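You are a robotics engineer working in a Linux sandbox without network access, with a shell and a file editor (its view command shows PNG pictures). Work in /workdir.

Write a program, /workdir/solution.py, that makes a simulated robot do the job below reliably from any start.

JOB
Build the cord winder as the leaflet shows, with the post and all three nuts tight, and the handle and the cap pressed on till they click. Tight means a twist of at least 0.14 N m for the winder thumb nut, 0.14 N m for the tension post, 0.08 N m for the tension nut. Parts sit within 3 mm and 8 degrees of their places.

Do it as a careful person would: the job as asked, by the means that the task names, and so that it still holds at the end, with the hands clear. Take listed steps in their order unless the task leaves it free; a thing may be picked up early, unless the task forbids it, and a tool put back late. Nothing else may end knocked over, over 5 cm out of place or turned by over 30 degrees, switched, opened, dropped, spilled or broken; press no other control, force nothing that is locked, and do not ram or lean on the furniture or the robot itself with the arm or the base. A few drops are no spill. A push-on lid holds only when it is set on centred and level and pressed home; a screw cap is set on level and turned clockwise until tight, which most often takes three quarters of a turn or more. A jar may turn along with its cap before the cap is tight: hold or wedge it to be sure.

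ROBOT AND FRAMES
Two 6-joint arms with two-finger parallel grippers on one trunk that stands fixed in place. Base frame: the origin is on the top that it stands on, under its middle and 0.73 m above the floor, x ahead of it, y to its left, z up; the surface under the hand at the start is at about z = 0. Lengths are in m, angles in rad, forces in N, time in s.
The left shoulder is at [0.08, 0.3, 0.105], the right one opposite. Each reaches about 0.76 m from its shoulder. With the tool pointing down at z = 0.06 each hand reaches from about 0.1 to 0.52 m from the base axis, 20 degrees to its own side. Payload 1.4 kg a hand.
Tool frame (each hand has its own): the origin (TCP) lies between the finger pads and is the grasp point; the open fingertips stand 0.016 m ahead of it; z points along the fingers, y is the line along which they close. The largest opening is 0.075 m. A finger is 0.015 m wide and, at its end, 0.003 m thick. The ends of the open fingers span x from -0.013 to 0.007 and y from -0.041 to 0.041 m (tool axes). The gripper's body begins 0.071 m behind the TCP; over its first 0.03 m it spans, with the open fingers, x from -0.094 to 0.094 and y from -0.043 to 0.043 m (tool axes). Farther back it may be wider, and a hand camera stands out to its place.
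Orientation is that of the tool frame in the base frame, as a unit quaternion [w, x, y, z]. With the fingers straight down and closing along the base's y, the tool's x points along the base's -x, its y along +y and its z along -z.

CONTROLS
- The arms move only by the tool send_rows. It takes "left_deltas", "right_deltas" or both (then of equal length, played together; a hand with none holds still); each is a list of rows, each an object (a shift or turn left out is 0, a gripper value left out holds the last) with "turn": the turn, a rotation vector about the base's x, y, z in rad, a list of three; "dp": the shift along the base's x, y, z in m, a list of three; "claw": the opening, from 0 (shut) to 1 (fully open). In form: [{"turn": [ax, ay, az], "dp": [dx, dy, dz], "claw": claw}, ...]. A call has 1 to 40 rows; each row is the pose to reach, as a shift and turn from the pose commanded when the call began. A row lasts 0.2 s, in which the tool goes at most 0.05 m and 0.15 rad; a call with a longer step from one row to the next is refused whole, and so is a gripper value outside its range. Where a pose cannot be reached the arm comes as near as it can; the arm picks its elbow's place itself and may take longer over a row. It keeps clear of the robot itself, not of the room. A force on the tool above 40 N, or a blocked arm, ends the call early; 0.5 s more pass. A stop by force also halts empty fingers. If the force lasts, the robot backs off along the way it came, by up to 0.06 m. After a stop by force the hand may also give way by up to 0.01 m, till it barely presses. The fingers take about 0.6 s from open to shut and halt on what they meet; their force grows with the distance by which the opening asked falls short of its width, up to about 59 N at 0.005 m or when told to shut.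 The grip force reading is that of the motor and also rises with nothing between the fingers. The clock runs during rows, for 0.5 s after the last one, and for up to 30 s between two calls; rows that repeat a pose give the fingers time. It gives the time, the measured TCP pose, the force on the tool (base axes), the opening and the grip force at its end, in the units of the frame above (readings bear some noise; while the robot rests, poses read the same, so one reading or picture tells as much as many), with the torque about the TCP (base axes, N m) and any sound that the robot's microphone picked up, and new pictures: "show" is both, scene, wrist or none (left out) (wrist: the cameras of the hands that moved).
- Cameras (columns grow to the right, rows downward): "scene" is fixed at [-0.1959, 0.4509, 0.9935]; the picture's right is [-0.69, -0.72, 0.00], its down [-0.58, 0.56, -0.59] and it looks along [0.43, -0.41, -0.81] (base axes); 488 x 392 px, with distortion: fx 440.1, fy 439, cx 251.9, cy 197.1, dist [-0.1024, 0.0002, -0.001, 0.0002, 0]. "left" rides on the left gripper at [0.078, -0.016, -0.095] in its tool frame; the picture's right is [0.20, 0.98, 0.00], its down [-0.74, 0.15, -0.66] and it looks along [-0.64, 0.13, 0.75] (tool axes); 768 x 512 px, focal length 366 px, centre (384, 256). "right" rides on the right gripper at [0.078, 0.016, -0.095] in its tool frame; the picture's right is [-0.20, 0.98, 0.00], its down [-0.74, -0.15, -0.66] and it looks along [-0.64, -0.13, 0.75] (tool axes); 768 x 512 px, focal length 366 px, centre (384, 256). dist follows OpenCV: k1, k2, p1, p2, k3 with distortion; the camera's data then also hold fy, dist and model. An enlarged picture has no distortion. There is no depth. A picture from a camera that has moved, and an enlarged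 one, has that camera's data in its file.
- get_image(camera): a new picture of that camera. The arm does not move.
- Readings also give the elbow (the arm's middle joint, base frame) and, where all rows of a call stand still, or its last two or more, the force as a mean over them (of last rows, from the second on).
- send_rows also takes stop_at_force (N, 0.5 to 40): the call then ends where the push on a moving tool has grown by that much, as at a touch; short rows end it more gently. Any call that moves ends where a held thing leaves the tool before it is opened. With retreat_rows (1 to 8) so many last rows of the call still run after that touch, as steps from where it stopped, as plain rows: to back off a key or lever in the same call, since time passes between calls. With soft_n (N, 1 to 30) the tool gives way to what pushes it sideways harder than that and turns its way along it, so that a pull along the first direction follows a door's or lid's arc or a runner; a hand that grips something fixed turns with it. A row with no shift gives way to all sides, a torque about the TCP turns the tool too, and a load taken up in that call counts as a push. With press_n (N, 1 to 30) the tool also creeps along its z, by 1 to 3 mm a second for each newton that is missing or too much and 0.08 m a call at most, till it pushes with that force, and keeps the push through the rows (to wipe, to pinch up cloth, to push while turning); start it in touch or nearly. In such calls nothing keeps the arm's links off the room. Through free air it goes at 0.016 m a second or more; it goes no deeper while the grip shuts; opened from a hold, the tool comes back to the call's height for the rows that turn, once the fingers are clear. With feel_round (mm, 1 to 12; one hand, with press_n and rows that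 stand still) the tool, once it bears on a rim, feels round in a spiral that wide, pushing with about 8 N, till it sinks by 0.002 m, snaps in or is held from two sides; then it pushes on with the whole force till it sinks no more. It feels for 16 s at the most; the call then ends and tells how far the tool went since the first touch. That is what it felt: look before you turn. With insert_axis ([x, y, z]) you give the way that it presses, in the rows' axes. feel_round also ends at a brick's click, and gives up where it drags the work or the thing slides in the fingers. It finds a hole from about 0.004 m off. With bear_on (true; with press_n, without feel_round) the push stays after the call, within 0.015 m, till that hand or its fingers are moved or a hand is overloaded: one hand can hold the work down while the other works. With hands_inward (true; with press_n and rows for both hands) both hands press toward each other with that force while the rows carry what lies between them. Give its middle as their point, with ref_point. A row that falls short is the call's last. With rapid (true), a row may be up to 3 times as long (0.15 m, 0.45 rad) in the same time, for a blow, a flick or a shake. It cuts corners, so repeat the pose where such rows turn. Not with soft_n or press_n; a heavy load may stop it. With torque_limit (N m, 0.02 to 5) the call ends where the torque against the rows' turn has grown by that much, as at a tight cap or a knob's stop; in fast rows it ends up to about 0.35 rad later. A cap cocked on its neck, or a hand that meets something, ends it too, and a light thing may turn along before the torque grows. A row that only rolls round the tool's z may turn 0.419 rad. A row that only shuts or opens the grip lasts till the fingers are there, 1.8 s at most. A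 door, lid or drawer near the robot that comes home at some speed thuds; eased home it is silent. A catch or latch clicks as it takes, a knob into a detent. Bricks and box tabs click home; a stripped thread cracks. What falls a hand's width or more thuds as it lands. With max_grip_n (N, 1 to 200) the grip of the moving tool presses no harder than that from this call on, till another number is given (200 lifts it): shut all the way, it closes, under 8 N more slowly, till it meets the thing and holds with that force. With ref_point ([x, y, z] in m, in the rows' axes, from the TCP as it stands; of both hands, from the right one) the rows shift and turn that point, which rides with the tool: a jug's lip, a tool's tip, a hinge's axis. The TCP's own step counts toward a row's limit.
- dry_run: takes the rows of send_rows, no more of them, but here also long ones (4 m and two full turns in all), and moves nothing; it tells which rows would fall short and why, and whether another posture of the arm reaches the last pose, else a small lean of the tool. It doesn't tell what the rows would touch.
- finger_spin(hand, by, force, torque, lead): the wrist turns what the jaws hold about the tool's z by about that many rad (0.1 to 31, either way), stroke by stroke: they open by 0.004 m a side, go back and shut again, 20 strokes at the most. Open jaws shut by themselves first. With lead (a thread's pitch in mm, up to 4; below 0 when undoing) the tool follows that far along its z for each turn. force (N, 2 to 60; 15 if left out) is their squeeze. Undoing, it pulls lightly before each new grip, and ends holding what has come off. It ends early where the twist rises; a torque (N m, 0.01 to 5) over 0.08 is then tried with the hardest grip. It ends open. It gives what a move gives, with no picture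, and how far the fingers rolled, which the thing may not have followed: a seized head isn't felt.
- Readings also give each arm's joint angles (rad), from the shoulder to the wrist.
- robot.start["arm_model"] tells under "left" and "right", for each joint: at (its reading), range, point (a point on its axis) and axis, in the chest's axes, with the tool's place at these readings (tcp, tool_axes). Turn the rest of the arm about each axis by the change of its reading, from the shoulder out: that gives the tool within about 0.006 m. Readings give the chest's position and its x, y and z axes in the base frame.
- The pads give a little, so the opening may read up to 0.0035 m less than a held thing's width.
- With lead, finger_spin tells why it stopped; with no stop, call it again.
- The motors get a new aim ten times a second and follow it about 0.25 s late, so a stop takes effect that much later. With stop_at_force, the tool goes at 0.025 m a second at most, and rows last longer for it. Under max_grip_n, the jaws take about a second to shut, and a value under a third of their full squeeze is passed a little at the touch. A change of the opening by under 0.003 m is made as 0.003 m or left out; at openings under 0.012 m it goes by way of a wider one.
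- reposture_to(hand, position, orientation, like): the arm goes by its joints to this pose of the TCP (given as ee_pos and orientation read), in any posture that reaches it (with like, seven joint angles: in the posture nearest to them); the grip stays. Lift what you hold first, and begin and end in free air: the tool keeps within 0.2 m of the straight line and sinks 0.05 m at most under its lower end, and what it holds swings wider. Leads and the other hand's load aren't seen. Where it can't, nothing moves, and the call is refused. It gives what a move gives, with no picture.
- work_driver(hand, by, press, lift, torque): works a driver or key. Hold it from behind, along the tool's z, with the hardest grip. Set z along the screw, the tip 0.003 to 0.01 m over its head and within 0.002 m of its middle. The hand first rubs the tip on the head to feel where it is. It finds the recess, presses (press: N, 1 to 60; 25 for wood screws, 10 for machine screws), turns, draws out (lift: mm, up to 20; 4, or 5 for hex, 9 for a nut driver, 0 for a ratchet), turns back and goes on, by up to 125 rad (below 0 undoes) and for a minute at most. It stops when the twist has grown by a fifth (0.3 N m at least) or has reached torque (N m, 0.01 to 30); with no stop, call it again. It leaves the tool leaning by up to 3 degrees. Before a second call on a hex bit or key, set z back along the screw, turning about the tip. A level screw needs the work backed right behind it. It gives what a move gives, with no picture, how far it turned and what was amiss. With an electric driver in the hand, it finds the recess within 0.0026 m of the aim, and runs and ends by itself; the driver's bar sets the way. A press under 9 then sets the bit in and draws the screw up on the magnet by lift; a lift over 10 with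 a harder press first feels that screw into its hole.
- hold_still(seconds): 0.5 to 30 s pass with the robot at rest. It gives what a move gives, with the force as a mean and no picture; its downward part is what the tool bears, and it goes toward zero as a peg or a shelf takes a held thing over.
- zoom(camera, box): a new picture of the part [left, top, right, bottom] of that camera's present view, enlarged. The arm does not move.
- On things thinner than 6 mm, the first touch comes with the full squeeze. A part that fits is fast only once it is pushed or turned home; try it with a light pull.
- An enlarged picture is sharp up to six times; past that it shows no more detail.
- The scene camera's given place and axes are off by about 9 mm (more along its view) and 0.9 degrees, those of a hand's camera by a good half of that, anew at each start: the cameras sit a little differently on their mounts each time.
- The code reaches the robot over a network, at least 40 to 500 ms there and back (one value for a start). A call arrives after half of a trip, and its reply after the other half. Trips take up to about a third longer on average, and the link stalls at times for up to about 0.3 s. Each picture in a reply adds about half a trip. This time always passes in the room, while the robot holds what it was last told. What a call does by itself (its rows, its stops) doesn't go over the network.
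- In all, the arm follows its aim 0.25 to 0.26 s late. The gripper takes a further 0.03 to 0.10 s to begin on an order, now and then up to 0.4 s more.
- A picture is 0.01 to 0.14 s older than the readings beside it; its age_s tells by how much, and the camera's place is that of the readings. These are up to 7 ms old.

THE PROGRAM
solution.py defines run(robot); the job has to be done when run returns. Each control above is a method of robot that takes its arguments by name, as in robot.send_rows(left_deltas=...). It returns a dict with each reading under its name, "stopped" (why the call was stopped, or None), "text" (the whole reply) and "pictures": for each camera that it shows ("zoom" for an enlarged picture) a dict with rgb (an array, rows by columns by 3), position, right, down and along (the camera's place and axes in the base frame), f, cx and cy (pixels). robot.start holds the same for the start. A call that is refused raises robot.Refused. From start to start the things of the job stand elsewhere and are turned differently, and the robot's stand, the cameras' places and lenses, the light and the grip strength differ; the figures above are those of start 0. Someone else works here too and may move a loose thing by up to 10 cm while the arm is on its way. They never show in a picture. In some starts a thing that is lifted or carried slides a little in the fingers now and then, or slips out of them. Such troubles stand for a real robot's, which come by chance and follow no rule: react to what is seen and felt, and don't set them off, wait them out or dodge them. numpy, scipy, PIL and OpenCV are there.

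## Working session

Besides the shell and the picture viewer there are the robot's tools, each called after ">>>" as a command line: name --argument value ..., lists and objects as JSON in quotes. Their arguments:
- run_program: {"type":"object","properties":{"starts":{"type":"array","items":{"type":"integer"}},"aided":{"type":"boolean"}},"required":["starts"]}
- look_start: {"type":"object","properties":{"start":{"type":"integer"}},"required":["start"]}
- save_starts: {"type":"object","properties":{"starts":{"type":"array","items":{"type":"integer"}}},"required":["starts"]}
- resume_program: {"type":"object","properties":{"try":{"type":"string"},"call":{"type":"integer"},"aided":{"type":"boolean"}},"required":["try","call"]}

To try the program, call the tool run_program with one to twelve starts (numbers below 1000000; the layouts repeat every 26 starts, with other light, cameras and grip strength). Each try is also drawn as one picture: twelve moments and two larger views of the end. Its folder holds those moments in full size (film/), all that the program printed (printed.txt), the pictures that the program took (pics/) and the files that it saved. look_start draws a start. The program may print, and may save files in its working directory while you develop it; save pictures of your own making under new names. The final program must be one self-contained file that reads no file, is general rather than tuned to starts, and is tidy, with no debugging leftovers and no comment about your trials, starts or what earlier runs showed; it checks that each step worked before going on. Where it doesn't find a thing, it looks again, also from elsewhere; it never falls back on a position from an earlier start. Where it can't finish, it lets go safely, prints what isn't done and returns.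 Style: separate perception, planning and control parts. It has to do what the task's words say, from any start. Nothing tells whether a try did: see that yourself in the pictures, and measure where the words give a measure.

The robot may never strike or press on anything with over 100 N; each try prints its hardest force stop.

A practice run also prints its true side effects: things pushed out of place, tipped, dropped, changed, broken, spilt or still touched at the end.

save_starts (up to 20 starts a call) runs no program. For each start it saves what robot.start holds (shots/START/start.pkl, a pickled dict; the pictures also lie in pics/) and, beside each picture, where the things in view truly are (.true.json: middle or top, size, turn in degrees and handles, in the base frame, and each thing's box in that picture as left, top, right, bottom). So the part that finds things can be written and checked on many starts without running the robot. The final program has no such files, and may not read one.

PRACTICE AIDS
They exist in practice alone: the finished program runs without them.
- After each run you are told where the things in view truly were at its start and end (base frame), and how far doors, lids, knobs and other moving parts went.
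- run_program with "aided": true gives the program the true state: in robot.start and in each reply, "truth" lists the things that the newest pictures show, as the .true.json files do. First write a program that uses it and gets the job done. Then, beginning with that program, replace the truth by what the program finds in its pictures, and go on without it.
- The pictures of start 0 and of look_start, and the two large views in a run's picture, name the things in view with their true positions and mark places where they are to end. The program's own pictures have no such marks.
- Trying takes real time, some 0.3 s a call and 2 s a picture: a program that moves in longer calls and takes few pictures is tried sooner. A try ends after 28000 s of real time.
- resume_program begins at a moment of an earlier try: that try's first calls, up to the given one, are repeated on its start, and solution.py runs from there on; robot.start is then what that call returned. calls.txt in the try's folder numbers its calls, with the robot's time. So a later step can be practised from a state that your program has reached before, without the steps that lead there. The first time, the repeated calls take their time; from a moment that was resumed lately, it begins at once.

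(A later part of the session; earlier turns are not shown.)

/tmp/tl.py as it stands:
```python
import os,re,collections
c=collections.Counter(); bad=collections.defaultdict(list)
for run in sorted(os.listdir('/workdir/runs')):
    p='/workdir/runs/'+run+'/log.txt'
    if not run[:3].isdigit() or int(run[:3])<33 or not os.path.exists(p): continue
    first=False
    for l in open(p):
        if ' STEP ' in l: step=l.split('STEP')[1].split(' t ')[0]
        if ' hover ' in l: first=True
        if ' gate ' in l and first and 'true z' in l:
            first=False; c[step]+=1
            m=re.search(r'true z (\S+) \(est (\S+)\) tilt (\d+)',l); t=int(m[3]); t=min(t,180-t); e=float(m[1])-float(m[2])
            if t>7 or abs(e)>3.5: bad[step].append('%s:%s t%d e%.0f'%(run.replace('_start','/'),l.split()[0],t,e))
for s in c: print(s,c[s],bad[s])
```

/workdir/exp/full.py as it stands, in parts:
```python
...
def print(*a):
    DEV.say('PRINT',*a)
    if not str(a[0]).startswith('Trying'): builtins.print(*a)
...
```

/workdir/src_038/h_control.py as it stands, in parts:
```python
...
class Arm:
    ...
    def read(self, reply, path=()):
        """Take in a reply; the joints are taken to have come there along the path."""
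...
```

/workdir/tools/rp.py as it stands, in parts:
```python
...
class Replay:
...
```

>>> run_program --starts '[253,254,243,256,257,258,259,260,261,262,263,264]' --aided true

```text
start 253: the program ran to its end; ended at 2064 s after 1132 calls; force stops 0; side effects: none; picture: runs/043_start253/film.png
truly, at the start (base frame, m): crank wheel middle [0.07, -0.097, 0.031], turned 62.0 degrees; idler gear middle [0.248, 0.084, 0.01], turned -150.0 degrees; reel pinion middle [0.189, -0.138, 0.035], turned -93.0 degrees; drive flange middle [0.417, -0.035, 0.006], turned 7.0 degrees; reel core middle [0.469, -0.196, 0.022], turned 135.0 degrees; top flange middle [0.268, -0.163, 0.006], turned -29.0 degrees; tension disc middle [0.515, -0.282, 0.02], turned -47.0 degrees; tension disc middle [0.559, -0.33, 0.023], turned -47.0 degrees; cord guide middle [0.686, -0.296, 0.041], turned -47.0 degrees; winder thumb nut middle [0.452, -0.101, 0.007], turned 2.0 degrees; idler cap middle [0.132, 0.178, 0.006], turned -85.0 degrees; crank handle middle [0.173, 0.019, 0.009], turned 89.0 degrees; winder thumb nut middle [0.475, -0.361, 0.009], turned -122.0 degrees; tension post middle [0.481, -0.091, 0.009], turned -11.0 degrees; tension nut middle [0.296, -0.236, 0.007], turned -174.0 degrees; winder parts board middle [0.581, -0.293, 0.013], turned -47.0 degrees
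truly, at the end (base frame, m): crank wheel middle [0.278, -0.026, 0.047], turned -37.0 degrees; idler gear middle [0.33, -0.074, 0.026], turned 26.0 degrees; reel pinion middle [0.358, -0.103, 0.051], turned -179.0 degrees; drive flange middle [0.357, -0.103, 0.036], turned 120.0 degrees; reel core middle [0.357, -0.103, 0.058], turned 127.0 degrees; top flange middle [0.357, -0.103, 0.08], turned 88.0 degrees; tension disc middle [0.402, -0.147, 0.049], turned 133.0 degrees; tension disc middle [0.402, -0.147, 0.054], turned -4.0 degrees; tension spring middle [0.402, -0.146, 0.059], turned -25.0 degrees; cord guide middle [0.433, -0.178, 0.031], turned -45.0 degrees; winder thumb nut middle [0.358, -0.103, 0.094], turned 13.0 degrees; idler cap middle [0.329, -0.075, 0.042], turned 75.0 degrees; crank handle middle [0.247, -0.002, 0.072], turned -175.0 degrees; winder thumb nut middle [0.286, -0.032, 0.062], turned 153.0 degrees; tension post middle [0.402, -0.147, 0.041], turned -110.0 degrees; tension nut middle [0.402, -0.147, 0.073], turned -146.0 degrees
The cord winder is built.
cpu 118 mem 236

start 254: the program ran to its end; ended at 2227 s after 1113 calls; force stops 0; side effects: none; picture: runs/043_start254/film.png
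truly, at the start (base frame, m): crank wheel middle [0.372, 0.167, 0.031], turned -137.0 degrees; idler gear middle [0.185, -0.26, 0.01], turned 12.0 degrees; reel pinion middle [0.158, 0.192, 0.035], turned 54.0 degrees; drive flange middle [0.25, -0.103, 0.006], turned 143.0 degrees; reel core middle [0.179, -0.104, 0.022], turned -54.0 degrees; top flange middle [0.422, -0.312, 0.006], turned -82.0 degrees; cord guide middle [0.307, -0.539, 0.041], turned -66.0 degrees; winder thumb nut middle [0.206, -0.44, 0.019], turned -150.0 degrees; idler cap middle [0.218, 0.119, 0.006], turned 172.0 degrees; crank handle middle [0.424, -0.101, 0.009], turned -175.0 degrees; winder thumb nut middle [0.456, -0.239, 0.007], turned 4.0 degrees; tension post middle [0.361, -0.539, 0.013], turned 28.0 degrees; tension nut middle [0.402, -0.57, 0.007], turned -138.0 degrees; cord winder leaflet middle [0.61, -0.099, 0.133], turned -90.0 degrees; winder parts board middle [0.208, -0.502, 0.013], turned -66.0 degrees; cord cone middle [0.65, -0.48, 0.083], turned -90.0 degrees
truly, at the end (base frame, m): crank wheel middle [0.331, -0.065, 0.047], turned -93.0 degrees; idler gear middle [0.33, -0.136, 0.026], turned 51.0 degrees; reel pinion middle [0.33, -0.176, 0.051], turned -40.0 degrees; drive flange middle [0.33, -0.176, 0.036], turned -99.0 degrees; reel core middle [0.33, -0.176, 0.058], turned -11.0 degrees; top flange middle [0.33, -0.176, 0.08], turned -55.0 degrees; tension disc middle [0.33, -0.238, 0.049], turned -158.0 degrees; tension disc middle [0.33, -0.238, 0.054], turned -44.0 degrees; tension spring middle [0.33, -0.237, 0.059], turned 25.0 degrees; cord guide middle [0.33, -0.282, 0.031], turned -90.0 degrees; winder thumb nut middle [0.33, -0.075, 0.062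], turned -96.0 degrees; idler cap middle [0.33, -0.135, 0.042], turned -12.0 degrees; crank handle middle [0.333, -0.025, 0.072], turned 64.0 degrees; winder thumb nut middle [0.33, -0.176, 0.094], turned -1.0 degrees; tension post middle [0.33, -0.238, 0.041], turned 162.0 degrees; tension nut middle [0.33, -0.238, 0.073], turned 98.0 degrees
The cord winder is built.
cpu 97 mem 239

start 243: the program ran to its end; ended at 1945 s after 1078 calls; force stops 0; side effects: none; picture: runs/043_start243/film.png
truly, at the start (base frame, m): crank wheel middle [0.323, 0.26, 0.031], turned -113.0 degrees; idler gear middle [0.167, 0.113, 0.01], turned -22.0 degrees; reel pinion middle [0.108, -0.06, 0.035], turned -118.0 degrees; drive flange middle [0.167, -0.236, 0.006], turned -87.0 degrees; top flange middle [0.481, -0.416, 0.006], turned -31.0 degrees; tension disc middle [0.211, -0.384, 0.02], turned -95.0 degrees; tension disc middle [0.205, -0.449, 0.023], turned -95.0 degrees; cord guide middle [0.314, -0.521, 0.041], turned -95.0 degrees; winder thumb nut middle [0.263, -0.549, 0.007], turned -175.0 degrees; idler cap middle [0.277, 0.147, 0.006], turned 147.0 degrees; crank handle middle [0.329, 0.111, 0.009], turned 13.0 degrees; winder thumb nut middle [0.347, -0.092, 0.007], turned -128.0 degrees; tension post middle [0.356, -0.132, 0.009], turned 37.0 degrees; tension nut middle [0.281, -0.146, 0.021], turned -95.0 degrees; cord winder leaflet middle [0.551, -0.123, 0.133], turned -92.0 degrees; winder parts board middle [0.247, -0.44, 0.013], turned -95.0 degrees
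truly, at the end (base frame, m): crank wheel middle [0.279, -0.015, 0.047], turned -83.0 degrees; idler gear middle [0.28, -0.086, 0.026], turned -34.0 degrees; reel pinion middle [0.28, -0.126, 0.051], turned 160.0 degrees; drive flange middle [0.28, -0.125, 0.036], turned 160.0 degrees; reel core middle [0.279, -0.125, 0.058], turned 93.0 degrees; top flange middle [0.28, -0.125, 0.08], turned 13.0 degrees; tension disc middle [0.28, -0.188, 0.049], turned 167.0 degrees; tension disc middle [0.28, -0.188, 0.054], turned -20.0 degrees; tension spring middle [0.28, -0.188, 0.059], turned 174.0 degrees; cord guide middle [0.28, -0.232, 0.031], turned -90.0 degrees; idler cap middle [0.28, -0.085, 0.042], turned -34.0 degrees; crank handle middle [0.274, 0.024, 0.072], turned 67.0 degrees; winder thumb nut middle [0.28, -0.126, 0.094], turned 127.0 degrees; tension post middle [0.28, -0.188, 0.041], turned -37.0 degrees; tension nut middle [0.28, -0.188, 0.073], turned 107.0 degrees; winder parts board middle [0.246, -0.44, 0.013], turned -95.0 degrees
The cord winder is built.
cpu 88 mem 229

start 256: the program ran to its end; ended at 2600 s after 1193 calls; force stops 0; side effects: none; picture: runs/043_start256/film.png
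truly, at the start (base frame, m): crank wheel middle [0.093, 0.092, 0.031], turned -167.0 degrees; idler gear middle [0.242, 0.055, 0.01], turned -134.0 degrees; reel pinion middle [0.269, 0.17, 0.035], turned 38.0 degrees; drive flange middle [0.491, -0.197, 0.006], turned -41.0 degrees; reel core middle [0.243, -0.285, 0.022], turned -78.0 degrees; top flange middle [0.242, -0.403, 0.006], turned 146.0 degrees; tension disc middle [0.497, -0.32, 0.02], turned -46.0 degrees; tension disc middle [0.542, -0.367, 0.023], turned -46.0 degrees; tension spring middle [0.453, -0.438, 0.007], turned -28.0 degrees; cord guide middle [0.668, -0.33, 0.041], turned -46.0 degrees; winder thumb nut middle [0.538, -0.534, 0.007], turned 7.0 degrees; idler cap middle [-0.067, -0.033, 0.006], turned 41.0 degrees; crank handle middle [0.323, -0.045, 0.009], turned -10.0 degrees; winder thumb nut middle [0.443, -0.287, 0.012], turned -136.0 degrees; tension post middle [0.288, -0.138, 0.023], turned 22.0 degrees; tension nut middle [0.638, -0.489, 0.007], turned 7.0 degrees
truly, at the end (base frame, m): crank wheel middle [0.278, -0.096, 0.047], turned -39.0 degrees; idler gear middle [0.329, -0.145, 0.026], turned 30.0 degrees; reel pinion middle [0.357, -0.174, 0.051], turned -8.0 degrees; drive flange middle [0.357, -0.173, 0.036], turned -8.0 degrees; reel core middle [0.357, -0.173, 0.058], turned -142.0 degrees; top flange middle [0.357, -0.173, 0.08], turned 162.0 degrees; tension disc middle [0.401, -0.218, 0.049], turned 108.0 degrees; tension disc middle [0.401, -0.217, 0.054], turned 118.0 degrees; tension spring middle [0.401, -0.218, 0.059], turned 2.0 degrees; cord guide middle [0.433, -0.249, 0.031], turned -45.0 degrees; winder thumb nut middle [0.286, -0.103, 0.062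], turned 100.0 degrees; idler cap middle [0.329, -0.145, 0.042], turned -4.0 degrees; crank handle middle [0.248, -0.072, 0.072], turned -85.0 degrees; winder thumb nut middle [0.358, -0.174, 0.094], turned 115.0 degrees; tension post middle [0.402, -0.218, 0.041], turned -109.0 degrees; tension nut middle [0.402, -0.218, 0.073], turned 34.0 degrees
The cord winder is built.
cpu 96 mem 227

start 257: the program ran to its end; ended at 1833 s after 1020 calls; force stops 0; side effects: none; picture: runs/043_start257/film.png
truly, at the start (base frame, m): crank wheel middle [0.233, 0.147, 0.031], turned -179.0 degrees; idler gear middle [-0.001, 0.193, 0.01], turned 62.0 degrees; reel pinion middle [0.087, -0.096, 0.035], turned -92.0 degrees; drive flange middle [0.456, -0.078, 0.006], turned 129.0 degrees; reel core middle [0.24, -0.199, 0.022], turned 90.0 degrees; top flange middle [0.655, -0.434, 0.006], turned 105.0 degrees; tension disc middle [0.51, -0.258, 0.02], turned -45.0 degrees; tension disc middle [0.556, -0.304, 0.023], turned -45.0 degrees; tension spring middle [0.588, -0.392, 0.007], turned -125.0 degrees; cord guide middle [0.682, -0.267, 0.041], turned -45.0 degrees; winder thumb nut middle [0.393, -0.145, 0.021], turned 59.0 degrees; idler cap middle [0.314, 0.051, 0.006], turned -156.0 degrees; crank handle middle [0.102, -0.012, 0.009], turned 81.0 degrees; winder thumb nut middle [0.483, -0.136, 0.007], turned -56.0 degrees; tension post middle [0.576, -0.244, 0.021], turned -25.0 degrees; tension nut middle [0.711, -0.16, 0.007], turned -1.0 degrees
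truly, at the end (base frame, m): crank wheel middle [0.276, -0.033, 0.047], turned 9.0 degrees; idler gear middle [0.329, -0.075, 0.026], turned 66.0 degrees; reel pinion middle [0.358, -0.103, 0.051], turned 148.0 degrees; drive flange middle [0.358, -0.103, 0.036], turned 148.0 degrees; reel core middle [0.358, -0.103, 0.058], turned 160.0 degrees; top flange middle [0.358, -0.103, 0.08], turned 151.0 degrees; tension disc middle [0.402, -0.147, 0.049], turned -17.0 degrees; tension disc middle [0.402, -0.147, 0.054], turned -6.0 degrees; tension spring middle [0.402, -0.147, 0.059], turned -58.0 degrees; cord guide middle [0.433, -0.178, 0.031], turned -45.0 degrees; winder thumb nut middle [0.358, -0.103, 0.094], turned 162.0 degrees; idler cap middle [0.329, -0.075, 0.042], turned 23.0 degrees; crank handle middle [0.237, -0.04, 0.072], turned -58.0 degrees; winder thumb nut middle [0.286, -0.032, 0.062], turned -131.0 degrees; tension post middle [0.402, -0.147, 0.041], turned -83.0 degrees; tension nut middle [0.402, -0.147, 0.073], turned -22.0 degrees
The cord winder is built.
cpu 81 mem 224

start 258: the program ran to its end; ended at 1978 s after 1073 calls; force stops 0; side effects: none; picture: runs/043_start258/film.png
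truly, at the start (base frame, m): crank wheel middle [0.122, 0.119, 0.031], turned 163.0 degrees; idler gear middle [-0.032, 0.121, 0.01], turned -20.0 degrees; reel pinion middle [0.175, 0.002, 0.035], turned 66.0 degrees; drive flange middle [0.293, -0.146, 0.006], turned -31.0 degrees; reel core middle [0.371, -0.011, 0.022], turned 132.0 degrees; top flange middle [0.463, -0.064, 0.006], turned -166.0 degrees; tension disc middle [0.541, -0.302, 0.02], turned -37.0 degrees; tension disc middle [0.593, -0.341, 0.023], turned -37.0 degrees; tension spring middle [0.508, -0.183, 0.007], turned -178.0 degrees; cord guide middle [0.712, -0.286, 0.041], turned -37.0 degrees; idler cap middle [0.044, -0.142, 0.006], turned -113.0 degrees; crank handle middle [0.243, 0.085, 0.009], turned -95.0 degrees; winder thumb nut middle [0.477, -0.429, 0.007], turned 93.0 degrees; tension post middle [0.423, -0.177, 0.023], turned 51.0 degrees; tension nut middle [0.527, -0.122, 0.007], turned -57.0 degrees; winder parts board middle [0.608, -0.301, 0.013], turned -37.0 degrees
truly, at the end (base frame, m): crank wheel middle [0.279, -0.024, 0.047], turned -49.0 degrees; idler gear middle [0.329, -0.074, 0.026], turned 7.0 degrees; reel pinion middle [0.357, -0.103, 0.051], turned 30.0 degrees; drive flange middle [0.357, -0.103, 0.036], turned -89.0 degrees; reel core middle [0.357, -0.103, 0.058], turned 117.0 degrees; top flange middle [0.357, -0.103, 0.08], turned -167.0 degrees; tension disc middle [0.402, -0.147, 0.049], turned 137.0 degrees; tension disc middle [0.402, -0.147, 0.054], turned 9.0 degrees; tension spring middle [0.402, -0.147, 0.059], turned 48.0 degrees; cord guide middle [0.432, -0.178, 0.031], turned -45.0 degrees; winder thumb nut middle [0.358, -0.103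, 0.094], turned 122.0 degrees; idler cap middle [0.329, -0.075, 0.042], turned -7.0 degrees; crank handle middle [0.254, 0.005, 0.072], turned -176.0 degrees; winder thumb nut middle [0.286, -0.032, 0.062], turned -42.0 degrees; tension post middle [0.402, -0.147, 0.041], turned -69.0 degrees; tension nut middle [0.402, -0.147, 0.073], turned 78.0 degrees
The cord winder is built.
cpu 110 mem 231

start 259: the program ran to its end; ended at 2206 s after 1276 calls; force stops 0; side effects: none; picture: runs/043_start259/film.png
truly, at the start (base frame, m): idler gear middle [0.3, 0.288, 0.01], turned 86.0 degrees; reel pinion middle [0.228, -0.131, 0.035], turned -4.0 degrees; drive flange middle [0.361, -0.32, 0.006], turned -139.0 degrees; reel core middle [0.237, -0.224, 0.022], turned -78.0 degrees; top flange middle [0.4, -0.114, 0.02], turned 10.0 degrees; tension disc middle [0.494, -0.276, 0.02], turned -45.0 degrees; tension disc middle [0.54, -0.322, 0.023], turned -45.0 degrees; cord guide middle [0.666, -0.284, 0.041], turned -45.0 degrees; winder thumb nut middle [0.301, -0.052, 0.021], turned 158.0 degrees; crank handle middle [0.227, 0.149, 0.009], turned 76.0 degrees; winder thumb nut middle [0.558, -0.144, 0.011], turned -64.0 degrees; tension post middle [0.667, -0.168, 0.009], turned 173.0 degrees; tension nut middle [0.714, -0.415, 0.007], turned 160.0 degrees; winder parts board middle [0.56, -0.285, 0.013], turned -45.0 degrees; cord winder leaflet middle [0.512, 0.097, 0.133], turned -47.0 degrees
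truly, at the end (base frame, m): crank wheel middle [0.279, -0.024, 0.047], turned -46.0 degrees; idler gear middle [0.329, -0.075, 0.026], turned 54.0 degrees; reel pinion middle [0.357, -0.103, 0.051], turned 45.0 degrees; drive flange middle [0.357, -0.103, 0.036], turned 46.0 degrees; reel core middle [0.356, -0.104, 0.058], turned -134.0 degrees; top flange middle [0.357, -0.103, 0.08], turned -36.0 degrees; tension disc middle [0.401, -0.147, 0.054], turned 116.0 degrees; tension disc middle [0.402, -0.147, 0.049], turned 166.0 degrees; tension spring middle [0.401, -0.147, 0.059], turned 170.0 degrees; cord guide middle [0.433, -0.178, 0.031], turned -45.0 degrees; winder thumb nut middle [0.286, -0.032, 0.062], turned 162.0 degrees; idler cap middle [0.329, -0.075, 0.042], turned 83.0 degrees; crank handle middle [0.252, 0.004, 0.072], turned 170.0 degrees; winder thumb nut middle [0.358, -0.103, 0.094], turned -97.0 degrees; tension post middle [0.402, -0.147, 0.041], turned -61.0 degrees; tension nut middle [0.402, -0.147, 0.073], turned -149.0 degrees
The cord winder is built.
cpu 97 mem 227

start 260: the program ran to its end; ended at 2134 s after 1030 calls; force stops 0; side effects: none; picture: runs/043_start260/film.png
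truly, at the start (base frame, m): crank wheel middle [0.36, 0.375, 0.031], turned 93.0 degrees; idler gear middle [0.113, 0.041, 0.01], turned -129.0 degrees; reel pinion middle [0.378, -0.035, 0.035], turned 163.0 degrees; drive flange middle [0.37, -0.268, 0.006], turned -70.0 degrees; tension disc middle [0.254, -0.345, 0.02], turned -90.0 degrees; tension disc middle [0.254, -0.41, 0.023], turned -90.0 degrees; cord guide middle [0.37, -0.472, 0.041], turned -90.0 degrees; winder thumb nut middle [0.236, -0.456, 0.019], turned -66.0 degrees; idler cap middle [0.297, 0.078, 0.006], turned -105.0 degrees; crank handle middle [0.137, 0.191, 0.009], turned -176.0 degrees; winder thumb nut middle [0.432, -0.392, 0.007], turned 179.0 degrees; tension post middle [0.192, -0.563, 0.009], turned -130.0 degrees; tension nut middle [0.19, -0.183, 0.007], turned 134.0 degrees; winder parts board middle [0.295, -0.398, 0.013], turned -90.0 degrees; cord winder leaflet middle [0.541, -0.149, 0.133], turned -86.0 degrees; cord cone middle [0.6, -0.43, 0.083], turned -90.0 degrees
truly, at the end (base frame, m): crank wheel middle [0.279, -0.015, 0.047], turned -83.0 degrees; idler gear middle [0.28, -0.086, 0.026], turned 36.0 degrees; reel pinion middle [0.28, -0.126, 0.051], turned 163.0 degrees; drive flange middle [0.28, -0.126, 0.036], turned 46.0 degrees; reel core middle [0.28, -0.126, 0.058], turned 127.0 degrees; top flange middle [0.279, -0.126, 0.08], turned -48.0 degrees; tension disc middle [0.28, -0.188, 0.049], turned -43.0 degrees; tension disc middle [0.28, -0.188, 0.054], turned -15.0 degrees; tension spring middle [0.28, -0.188, 0.059], turned 70.0 degrees; cord guide middle [0.28, -0.232, 0.031], turned -90.0 degrees; idler cap middle [0.28, -0.085, 0.042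], turned -117.0 degrees; winder thumb nut middle [0.28, -0.126, 0.094], turned -119.0 degrees; tension post middle [0.28, -0.188, 0.041], turned 176.0 degrees; tension nut middle [0.28, -0.188, 0.073], turned -15.0 degrees; winder parts board middle [0.295, -0.397, 0.013], turned -90.0 degrees; cord winder leaflet middle [0.541, -0.149, 0.133], turned -86.0 degrees
The cord winder is built.
cpu 85 mem 259

start 261: the program ran to its end; ended at 1856 s after 1021 calls; force stops 0; side effects: none; picture: runs/043_start261/film.png
truly, at the start (base frame, m): crank wheel middle [0.102, -0.07, 0.031], turned 89.0 degrees; idler gear middle [0.333, 0.093, 0.01], turned 161.0 degrees; reel pinion middle [0.206, -0.173, 0.035], turned -104.0 degrees; drive flange middle [0.312, 0.058, 0.013], turned -89.0 degrees; reel core middle [0.57, -0.46, 0.022], turned -1.0 degrees; top flange middle [0.346, -0.311, 0.006], turned 0.0 degrees; tension disc middle [0.494, -0.276, 0.02], turned -45.0 degrees; tension disc middle [0.54, -0.322, 0.023], turned -45.0 degrees; tension spring middle [0.564, -0.107, 0.007], turned 134.0 degrees; cord guide middle [0.666, -0.284, 0.041], turned -45.0 degrees; winder thumb nut middle [0.442, -0.408, 0.007], turned 175.0 degrees; idler cap middle [0.155, 0.051, 0.006], turned -141.0 degrees; crank handle middle [0.188, 0.127, 0.009], turned -146.0 degrees; winder thumb nut middle [0.247, -0.227, 0.007], turned 170.0 degrees; tension post middle [0.695, -0.231, 0.009], turned -49.0 degrees; tension nut middle [0.679, -0.129, 0.007], turned -86.0 degrees
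truly, at the end (base frame, m): crank wheel middle [0.278, -0.026, 0.047], turned -38.0 degrees; idler gear middle [0.33, -0.075, 0.026], turned 82.0 degrees; reel pinion middle [0.357, -0.103, 0.051], turned 177.0 degrees; drive flange middle [0.357, -0.103, 0.036], turned -63.0 degrees; reel core middle [0.357, -0.103, 0.058], turned 43.0 degrees; top flange middle [0.357, -0.103, 0.08], turned 61.0 degrees; tension disc middle [0.401, -0.147, 0.049], turned -31.0 degrees; tension disc middle [0.402, -0.147, 0.054], turned -1.0 degrees; tension spring middle [0.401, -0.148, 0.059], turned 148.0 degrees; cord guide middle [0.433, -0.178, 0.031], turned -44.0 degrees; winder thumb nut middle [0.286, -0.032, 0.062], turned -114.0 degrees; idler cap middle [0.329, -0.075, 0.042], turned -170.0 degrees; crank handle middle [0.247, -0.001, 0.072], turned 105.0 degrees; winder thumb nut middle [0.358, -0.103, 0.094], turned 4.0 degrees; tension post middle [0.402, -0.147, 0.041], turned -140.0 degrees; tension nut middle [0.402, -0.147, 0.073], turned -53.0 degrees
The cord winder is built.
cpu 81 mem 223

start 262: the program ran to its end; ended at 2062 s after 1097 calls; force stops 0; side effects: none; picture: runs/043_start262/film.png
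truly, at the start (base frame, m): crank wheel middle [0.219, -0.128, 0.031], turned 126.0 degrees; idler gear middle [0.153, 0.041, 0.01], turned 90.0 degrees; reel pinion middle [0.249, 0.091, 0.035], turned -19.0 degrees; drive flange middle [0.316, -0.272, 0.006], turned -110.0 degrees; reel core middle [0.31, -0.174, 0.022], turned -77.0 degrees; top flange middle [0.357, -0.512, 0.006], turned 11.0 degrees; tension disc middle [0.494, -0.276, 0.02], turned -45.0 degrees; tension disc middle [0.54, -0.322, 0.023], turned -45.0 degrees; tension spring middle [0.41, -0.155, 0.021], turned -19.0 degrees; cord guide middle [0.666, -0.284, 0.041], turned -45.0 degrees; winder thumb nut middle [0.617, -0.454, 0.007], turned -46.0 degrees; idler cap middle [0.1, -0.005, 0.006], turned -77.0 degrees; crank handle middle [0.085, -0.071, 0.009], turned -133.0 degrees; winder thumb nut middle [0.348, -0.332, 0.007], turned -28.0 degrees; tension post middle [0.714, -0.215, 0.009], turned -142.0 degrees; tension nut middle [0.532, -0.515, 0.007], turned 51.0 degrees
truly, at the end (base frame, m): crank wheel middle [0.28, -0.024, 0.047], turned -49.0 degrees; idler gear middle [0.33, -0.075, 0.026], turned 96.0 degrees; reel pinion middle [0.358, -0.103, 0.051], turned -28.0 degrees; drive flange middle [0.358, -0.104, 0.036], turned 34.0 degrees; reel core middle [0.357, -0.104, 0.058], turned -111.0 degrees; top flange middle [0.357, -0.104, 0.08], turned 117.0 degrees; tension disc middle [0.402, -0.147, 0.049], turned -18.0 degrees; tension disc middle [0.402, -0.147, 0.054], turned -16.0 degrees; tension spring middle [0.401, -0.147, 0.059], turned 29.0 degrees; cord guide middle [0.433, -0.178, 0.031], turned -45.0 degrees; winder thumb nut middle [0.286, -0.032, 0.062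], turned 18.0 degrees; idler cap middle [0.329, -0.075, 0.042], turned -52.0 degrees; crank handle middle [0.254, 0.006, 0.072], turned 57.0 degrees; winder thumb nut middle [0.358, -0.103, 0.094], turned 78.0 degrees; tension post middle [0.402, -0.147, 0.041], turned -71.0 degrees; tension nut middle [0.402, -0.147, 0.073], turned 108.0 degrees
The cord winder is built.
cpu 87 mem 233

start 263: the program ran to its end; ended at 2337 s after 1128 calls; force stops 0; side effects: none; picture: runs/043_start263/film.png
truly, at the start (base frame, m): crank wheel middle [0.103, 0.128, 0.031], turned 107.0 degrees; idler gear middle [0.173, -0.13, 0.01], turned 106.0 degrees; reel pinion middle [0.295, -0.032, 0.035], turned 18.0 degrees; drive flange middle [0.293, -0.38, 0.006], turned 142.0 degrees; reel core middle [0.504, -0.306, 0.022], turned 123.0 degrees; top flange middle [0.412, -0.577, 0.006], turned 71.0 degrees; tension disc middle [0.494, -0.418, 0.02], turned -45.0 degrees; tension disc middle [0.54, -0.464, 0.023], turned -45.0 degrees; cord guide middle [0.666, -0.426, 0.041], turned -45.0 degrees; winder thumb nut middle [0.168, -0.294, 0.007], turned -103.0 degrees; crank handle middle [0.16, -0.224, 0.009], turned -92.0 degrees; winder thumb nut middle [0.305, -0.3, 0.007], turned -148.0 degrees; tension post middle [0.454, -0.434, 0.021], turned -2.0 degrees; tension nut middle [0.635, -0.274, 0.007], turned 155.0 degrees; cord winder leaflet middle [0.528, -0.032, 0.133], turned -45.0 degrees; winder parts board middle [0.56, -0.426, 0.013], turned -45.0 degrees
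truly, at the end (base frame, m): crank wheel middle [0.278, -0.167, 0.047], turned -38.0 degrees; idler gear middle [0.33, -0.216, 0.026], turned -152.0 degrees; reel pinion middle [0.358, -0.245, 0.051], turned -4.0 degrees; drive flange middle [0.358, -0.245, 0.036], turned -66.0 degrees; reel core middle [0.358, -0.244, 0.058], turned 122.0 degrees; top flange middle [0.357, -0.245, 0.08], turned 116.0 degrees; tension disc middle [0.402, -0.289, 0.049], turned 119.0 degrees; tension disc middle [0.402, -0.288, 0.054], turned -17.0 degrees; tension spring middle [0.402, -0.288, 0.059], turned 178.0 degrees; cord guide middle [0.432, -0.32, 0.031], turned -45.0 degrees; winder thumb nut middle [0.358, -0.245, 0.094], turned 167.0 degrees; idler cap middle [0.329, -0.216, 0.042], turned 98.0 degrees; crank handle middle [0.247, -0.143, 0.072], turned 165.0 degrees; winder thumb nut middle [0.286, -0.173, 0.062], turned -111.0 degrees; tension post middle [0.402, -0.288, 0.041], turned -109.0 degrees; tension nut middle [0.402, -0.288, 0.073], turned 160.0 degrees
The cord winder is built.
cpu 155 mem 224

start 264: the program ran to its end; ended at 2386 s after 1291 calls; force stops 0; side effects: none; picture: runs/043_start264/film.png
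truly, at the start (base frame, m): crank wheel middle [0.252, 0.383, 0.031], turned 65.0 degrees; idler gear middle [0.439, 0.475, 0.01], turned 138.0 degrees; reel pinion middle [0.137, 0.162, 0.035], turned -167.0 degrees; drive flange middle [0.25, 0.145, 0.021], turned 152.0 degrees; reel core middle [0.128, 0.082, 0.022], turned 178.0 degrees; top flange middle [0.257, -0.285, 0.006], turned 102.0 degrees; tension disc middle [0.254, -0.095, 0.02], turned -90.0 degrees; tension disc middle [0.254, -0.16, 0.023], turned -90.0 degrees; tension spring middle [0.424, -0.102, 0.007], turned 77.0 degrees; cord guide middle [0.37, -0.222, 0.041], turned -90.0 degrees; winder thumb nut middle [0.409, -0.021, 0.007], turned -179.0 degrees; crank handle middle [0.346, 0.441, 0.009], turned -169.0 degrees; winder thumb nut middle [0.111, -0.004, 0.007], turned -37.0 degrees; tension post middle [0.124, -0.228, 0.009], turned -87.0 degrees; tension nut middle [0.121, -0.179, 0.007], turned 168.0 degrees; cord winder leaflet middle [0.545, 0.158, 0.133], turned -87.0 degrees
truly, at the end (base frame, m): crank wheel middle [0.281, 0.235, 0.047], turned -93.0 degrees; idler gear middle [0.28, 0.165, 0.026], turned -79.0 degrees; drive flange middle [0.279, 0.125, 0.036], turned 150.0 degrees; top flange middle [0.28, 0.125, 0.08], turned -23.0 degrees; tension disc middle [0.28, 0.062, 0.049], turned 75.0 degrees; tension disc middle [0.28, 0.062, 0.054], turned 75.0 degrees; tension spring middle [0.281, 0.062, 0.059], turned 130.0 degrees; cord guide middle [0.28, 0.018, 0.031], turned -90.0 degrees; winder thumb nut middle [0.28, 0.124, 0.094], turned 178.0 degrees; idler cap middle [0.28, 0.165, 0.042], turned -60.0 degrees; crank handle middle [0.283, 0.275, 0.072], turned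 -123.0 degrees; tension post middle [0.28, 0.062, 0.041], turned -14.0 degrees; tension nut middle [0.28, 0.062, 0.073], turned -14.0 degrees; winder parts board middle [0.295, -0.148, 0.013], turned -90.0 degrees; cord winder leaflet middle [0.545, 0.158, 0.133], turned -87.0 degrees; cord cone middle [0.59, -0.295, 0.083], turned -90.0 degrees
The cord winder is built.
cpu 109 mem 227
```

```bash
cd /workdir; cp -r src src_043; python tools/build.py /workdir/final_043.py >/dev/null; for d in runs/043_*; do echo "== $d"; grep -E "PRINT|weeded|CRASH" $d/log.txt | grep -v "is built" | cut -c1-150 | sed 's/PRINT Trying again, as//'; done; sed -i 's/<33 or/<43 or/' /tmp/tl.py; python /tmp/tl.py | grep -v "\[\]"; cat /tmp/gt.py
```

```text
== runs/043_start243
== runs/043_start253
 122   weeded reel core [ 466.8 -199.    21.7]
 122   weeded reel core [183.   18.7  22.6]
 325  the idler cap is not where it was
== runs/043_start254
 679  the right arm was stopped: stopped in row 8 (right hand): the held thing left the tool; the commanded pose is now the meas
 695  the tension post is not where it was
== runs/043_start256
== runs/043_start257
== runs/043_start258
 339  the thumb nut is not where it was
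== runs/043_start259
 772  the tension post is not where it was
 781  the tension post is not where it was
== runs/043_start260
== runs/043_start261
== runs/043_start262
 164  the right arm was stopped: stopped in row 28 (right hand): the held thing left the tool; the commanded pose is now the mea
 715  the right arm was stopped: stopped in row 8 (right hand): the held thing left the tool; the commanded pose is now the meas
== runs/043_start263
 212  the crank wheel is not where it was
== runs/043_start264
 499  the top flange is not where it was
 652  the right arm was stopped: out of reach
 665  the left arm was stopped: out of reach
 678  the left arm was stopped: out of reach
import re,glob,collections
C=collections.defaultdict(list)
for f in sorted(glob.glob('/workdir/runs/03[3-9]*/log.txt')+glob.glob('/workdir/runs/04*/log.txt')+glob.glob('/workdir/runs/02[5-7]*/log.txt')):
    c=collections.Counter(); step=None
    for l in open(f):
        m=re.match(r'\s*\d+ STEP (.*) t ',l)
        if m: step=m[1]
        m=re.match(r'\s*\d+\s+gate (\S+) try',l)
        if m: c[step,m[1]]+=1
    for k,v in c.items(): C[k].append((v,f.split('/')[3]))
for k,v in C.items(): print(k,len(v),[(a,b.replace('_start','/')) if a>4 else a for a,b in sorted(v,reverse=True) if a>1])
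```

```bash
cd /workdir; tools/L.sh 043_start264 625 720 | grep -v "riddle\|board sup" | cut -c1-170 | head -50; grep -E "^ *(651|652|653|665) " runs/043_start264/calls.txt | cut -c1-300; python - <<'E'
exec(open('/workdir/tools/rp.py').read())
R=Replay('043_start264')
for n in (652,665,678):
    name,kw,r=R.calls[n]; print(n,name,{k:(len(v) if isinstance(v,list) and len(v)>7 else v) for k,v in kw.items()}, r['text'][:420])
E
sed -n '/^class Arm/,/    def glide/p' src/h_control.py
```

```text
 640 check sup 0.63 vis 1.00 [ 0.3 -1.1 -1.7 0.2 0.2 0.1]
 640 STEP tension post t 1246 cpu 71
 644 inspect tension post right [ 136.7 -222. 10.5] 90/z-0/0.58/1.00 90/z-0/0.58/0.98 82/z0/0.36/0.10 173/z11/0.23/-0.43 0/z-0/0.22/-0.45 lead 0.30
 644 plan 13.7 ('right', 120) layover
 647 refit sup 0.57 [ 0.6 0.1 -1.1] doubt 1.2
 652 PRINT Trying again, as the right arm was stopped: out of reach
 662 inspect tension post right [ 135.9 -223.1 8.5] 90/z-0/0.50/1.00 90/z-0/0.47/0.82 90/z0/0.41/0.37 lead 0.18
 662 plan 15.2 ('left', 135) layover
 665 PRINT Trying again, as the left arm was stopped: out of reach
 675 inspect tension post right [ 136.2 -223.7 8.7] 87/z-2/0.57/1.00 87/z-2/0.56/0.95 109/z0/0.29/-0.22 lead 0.30
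 675 plan 22.2 ('left', 128) layover
 678 PRINT Trying again, as the left arm was stopped: out of reach
 688 inspect tension post right [ 136.5 -224.1 8.9] 87/z-2/0.61/1.00 87/z-2/0.60/0.98 109/z-2/0.29/-0.18 lead 0.34
 688 plan 16.0 ('right', 95) layover
 691 refit sup 0.61 [-0.93 0.44 0.15] doubt 1.1
 694 touch below 1.5 0.52 [-0.1 2. 8.6]
 696 closed gap 16.8 of 18.0 [1. 1.2 1. ] [ 0.4 -0.3 0.1]
 697 pull out 2.2 [-0.6 -0.4 -2.1]
 700 load sup 0.60 [-0.91 -0.13 0.46 -0.24 -0.72 -0.14]
 709 inspect tension post right [ 320.1 -318. 9. ] 90/z-0/0.59/1.00 90/z-0/0.59/0.99 90/z0/0.40/0.25 lead 0.29
 709 plan 7.0 ('right', 45) 
 712 refit sup 0.59 [ 0.24 0.72 -0.4 ] doubt 1.3
 715 touch below 1.5 -0.21 [-2.9 -1.2 8.6]
 717 closed gap 16.5 of 18.0 [-0.5 -1.5 0.8] [ 0.7 0.7 -0.6]
 718 pull out 2.5 [ 0.6 0.3 -2. ]
651 1266.2 s send_rows
652 1267.1 s send_rows
653 1268.0 s send_rows
665 1295.0 s send_rows
652 send_rows {'right_deltas': [{'dp': [-0.003, -0.0042, 0.0071], 'turn': [-0.012, 0.011, -0.012]}, {'dp': [-0.0043, -0.0054, 0.0151], 'turn': [-0.022, 0.025, -0.012]}]} clock: 1267.1
left_ee_pos: [0.2004, 0.3006, 0.1709]
left_orientation: [0.074, -0.002, 0.997, 0.002]
left_contact_force: [1.0, -1.0, 1.1]
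left_moment: [0.0, 0.0, -0.02]
left_finger_gap: 0.0304
left_finger_force: 0.1
left_joint angles: [0.0, -0.443, 0.0, 1.967, 1.47, 1.576, 0.003]
left_elbow: [-0.033, 0.3, 0.3431]
right_ee_pos: [0.1381, -0.2212, 0.0309]
right_orientation: [0.206, 0.727, -0.624, 0.2]
right_contact_force
665 send_rows {'left_deltas': [{'dp': [-0.0012, -0.0007, 0.0316], 'turn': [-0.028, -0.003, -0.001]}, {'dp': [-0.0028, 0.0008, 0.0611], 'turn': [-0.058, -0.0, -0.009]}, {'dp': [-0.0023, -0.0015, 0.0834], 'turn': [-0.091, -0.005, -0.009]}]} clock: 1295.0
left_ee_pos: [0.1122, -0.1848, 0.1356]
left_orientation: [0.296, 0.583, 0.69, -0.311]
left_contact_force: [0.1, 0.5, -1.5]
left_moment: [-0.02, -0.05, 0.0]
left_finger_gap: 0.0304
left_finger_force: 0.2
left_joint angles: [1.438, 0.232, 0.0, 1.742, 0.281, 1.511, 0.063]
left_elbow: [0.0711, 0.22, 0.3621]
right_ee_pos: [0.199, -0.3004, 0.1694]
right_orientation: [0.075, 0.008, 0.997, -0.004]
right_contact
678 send_rows {'left_deltas': [{'dp': [-0.0028, 0.001, 0.0039], 'turn': [0.01, -0.003, -0.004]}, {'dp': [-0.0041, 0.0008, 0.0263], 'turn': [0.008, 0.005, -0.011]}, {'dp': [-0.0033, -0.0031, 0.0447], 'turn': [-0.01, 0.003, -0.011]}]} clock: 1331.5
left_ee_pos: [0.116, -0.1878, 0.0643]
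left_orientation: [0.244, 0.607, 0.708, -0.266]
left_contact_force: [-0.3, 0.3, 1.6]
left_moment: [0.04, 0.02, 0.04]
left_finger_gap: 0.0304
left_finger_force: 0.1
left_joint angles: [1.428, 0.396, 0.0, 1.724, 0.283, 1.497, 0.038]
left_elbow: [0.077, 0.179, 0.3489]
left hand out of reach, approached as far as the arm can: row 1 (row 1: the arm would meet the robot's
class Arm:
    """Moves one arm by its joints, making up for their friction, and keeps what it last read."""

    STIFFNESS = np.array([100.0, 120.0, 100.0, 10.0, 10.0, 10.0])
    ROW_SHIFT, ROW_TURN, ROWS = 0.048, 0.145, 40

    def __init__(self, robot, model):
        self.robot, self.model, self.side, self.kinematics = robot, model, model.side, model.kinematics
        self.q, self.lag, self.reply = self.kinematics.from_reply(robot.start), np.zeros(6), robot.start
        self.heard, self.squeezing, self.other = "", False, None
        self.lose_track()

    @staticmethod
    def drag(q):
        """By how much each joint trails its command; friction grows with the load on it."""
        reach = 0.264 * np.sin(q[1]) + 0.25 * np.cos(q[1] + q[2] - 0.24)
        return np.array([5, max(33 * reach - 1, 4), 9.3, 5 + 6 * abs(q[1:4].sum()), 5 + 6 * abs(q[4]), 6.3]) * 1e-3

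    @property
    def gap(self):
        return self.reply[self.side + "_finger_gap"]

    @property
    def force(self):
        return np.array(self.reply[self.side + "_contact_force"])

    @property
    def hand(self):
        return self.model.hand(self.q, self.lag)

    def read(self, reply, path=()):
        """Take in a reply; the joints are taken to have come there along the path."""
        q = self.kinematics.from_reply(reply)
        trail = np.array([self.q, *path]) if len(path) else np.array([self.q, q])
        steps = np.diff(trail, axis=0)
        share = np.abs(steps) + 1e-9
        for step in steps + (q - trail[-1]) * share / share.sum(0):
            self.lag = np.clip(self.lag - step / TrueArm.PLAY, -1, 1)
        self.q, self.reply = q, reply

    @property
    def twist(self):
        """The moment with which the hand turns what it holds clockwise, as seen from above."""
        return self.reply[self.side + "_moment"][2]

    def lose_track(self):
        """Take the readings for the command, which is no longer known exactly."""
        self.aim, self.sent, self.way, self.adrift = self.q, self.kinematics.forward(self.q), np.zeros(6), True

    def reposture(self, q):
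        """Let the robot go to the joint angles by itself, which also makes its command known."""
        T = self.kinematics.forward(q)
        x, y, z, w = Rotation.from_matrix(T[:3, :3]).as_quat()
        try:
            self.read(self.robot.reposture_to(hand=self.side, position=T[:3, 3].round(4).tolist(), orientation=[w, x, y, z]))
        except self.robot.Refused as refusal:
            raise Trouble(f"a move of the {self.side} arm was refused: {refusal}") from None
        self.aim, self.sent, self.way, self.adrift = np.array(q), T, np.zeros(6), False

    def command(self, aims, path=(), claw=None, **options):
        """Send joint commands as rows, splitting the steps that are too long and rounding them as the robot does."""
        rows, last = [], self.aim
        for aim in np.clip(aims, self.kinematics.lower + 0.004, self.kinematics.upper - 0.004):
            step = difference(self.kinematics.forward(aim), self.kinematics.forward(last))
            turn = max(np.linalg.norm(step[3:]), np.abs(aim - last).max())
            count = int(max(np.linalg.norm(step[:3]) / self.ROW_SHIFT, turn / self.ROW_TURN)) + 1
            rows, last = [*rows, *np.linspace(last, aim, count + 1)[1:]], aim
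        while rows:
            steps = np.array([difference(T, self.sent) for T in self.kinematics.forward(np.array(rows[:self.ROWS]))])
            steps = np.c_[steps[:, :3].round(4), steps[:, 3:].round(3)]
            count = next((i for i, step in enumerate(steps) if np.linalg.norm(step[3:]) > 2.9), len(steps))
            deltas = [{"dp": step[:3].tolist(), "turn": step[3:].tolist()} for step in steps[:count]]
            if claw is not None:
                deltas[0]["claw"], self.squeezing = float(np.clip(claw / FULL_OPENING, 0, 1)), claw == 0
            try:
                reply = self.robot.send_rows(**{self.side + "_deltas": deltas}, **options)
            except self.robot.Refused as refusal:
                self.adrift = True
                raise Trouble(f"a move of the {self.side} arm was refused: {refusal}") from None
            self.heard += str(reply.get("heard", ""))
            if reply["stopped"] or "out of reach" in reply["text"]:
                self.halt(reply, np.array([self.aim, *rows[:count]]))
            self.aim, self.sent, rows = rows[count - 1], nudged(self.sent, steps[count - 1]), rows[count:]
        self.read(reply, path)

    def halt(self, reply, trail):
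        """Give up a move that ended early, which resets both arms' commands; leave a barred posture by the trail."""
        barred = not reply["stopped"] and not self.adrift
        for arm in (self, self.other):
            arm.read(reply)
            arm.lose_track()
        if barred:
            self.kinematics.barred = np.vstack([self.kinematics.barred, self.q])
            self.command(trail[:np.abs(trail - self.q).sum(1).argmin() or 1][:-4:-1])
        raise Trouble(f"the {self.side} arm was stopped: {reply['stopped'] or 'out of reach'}")

    def follow(self, path, press=0.0, **options):
        """Run through readings, one a row, each joint commanded ahead by its friction and by a downward press."""
        aims, last = [], self.q
        for q in path:
            moving = np.abs(q - last) > 4e-4
            self.way, last = np.where(moving, np.sign(q - last), self.way), np.where(moving, q, last)
            lead = self.wound(q, apply(self.model.hand(q), Grasp.PAD), np.r_[-press * EZ, 0, 0, 0]) if press else 0.0
            aims.append(q + self.way * self.drag(q) + lead)
        self.command(np.array(aims), path, **options)

    def move(self, waypoints, speed=1.0, **options):
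        """Run the joints straight from one waypoint to the next, slowing down at each."""
        path, last = [], self.q
        for q in waypoints:
            poses = self.kinematics.forward(np.linspace(last, q, 9))
            steps = np.array([difference(b, a) for a, b in zip(poses, poses[1:])])
            rows = 8 * max(np.linalg.norm(steps[:, :3], axis=1).max() / 0.042, np.linalg.norm(steps[:, 3:], axis=1).max() / 0.13)
            path += [last + share * (q - last) for share in eased(rows / speed)]
            last = q
        self.follow(path, **options)

    def line(self, start, goal, pace):
        """Readings that take the true hand straight from one pose to another, by about pace metres a row."""
        step = difference(goal, start)
        rows = max(np.linalg.norm(step[:3]) / pace, np.linalg.norm(step[3:]) / 0.12)
        return self.model.solve(np.array([nudged(start, share * step) for share in eased(rows)]))

    def passable(self, path):
        """The beginning of a path, as far as it is within the arm's limits or no further beyond them than now."""
        return path[np.cumprod(self.kinematics.margin(path) > min(self.kinematics.margin(self.q) - 0.01, 0)) > 0]

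    def glide(self, goal, pace=15 * MM, press=0.0):
```

```bash
cd /workdir && python tools/build.py /workdir/solution.py && diff solution.py final_043.py && echo same; wc -l solution.py; python -c "exec(open('/workdir/solution.py').read()); print('ok')"; grep -n -E "DEV|open\(|pickle|start[0-9]|run [0-9]" solution.py | head; df -h /workdir | tail -1
```

```text
unused arg hides eye
undefined set()
3711 lines; longest 120 over 130: 0 over 120: 0
same
3711 solution.py
ok
1907:        def is_open(a, b):
1919:            closed = next((leg for leg in zip(path, path[1:]) if not is_open(*leg)), None)
/dev/vda        252G   21G   61G  26% /
```

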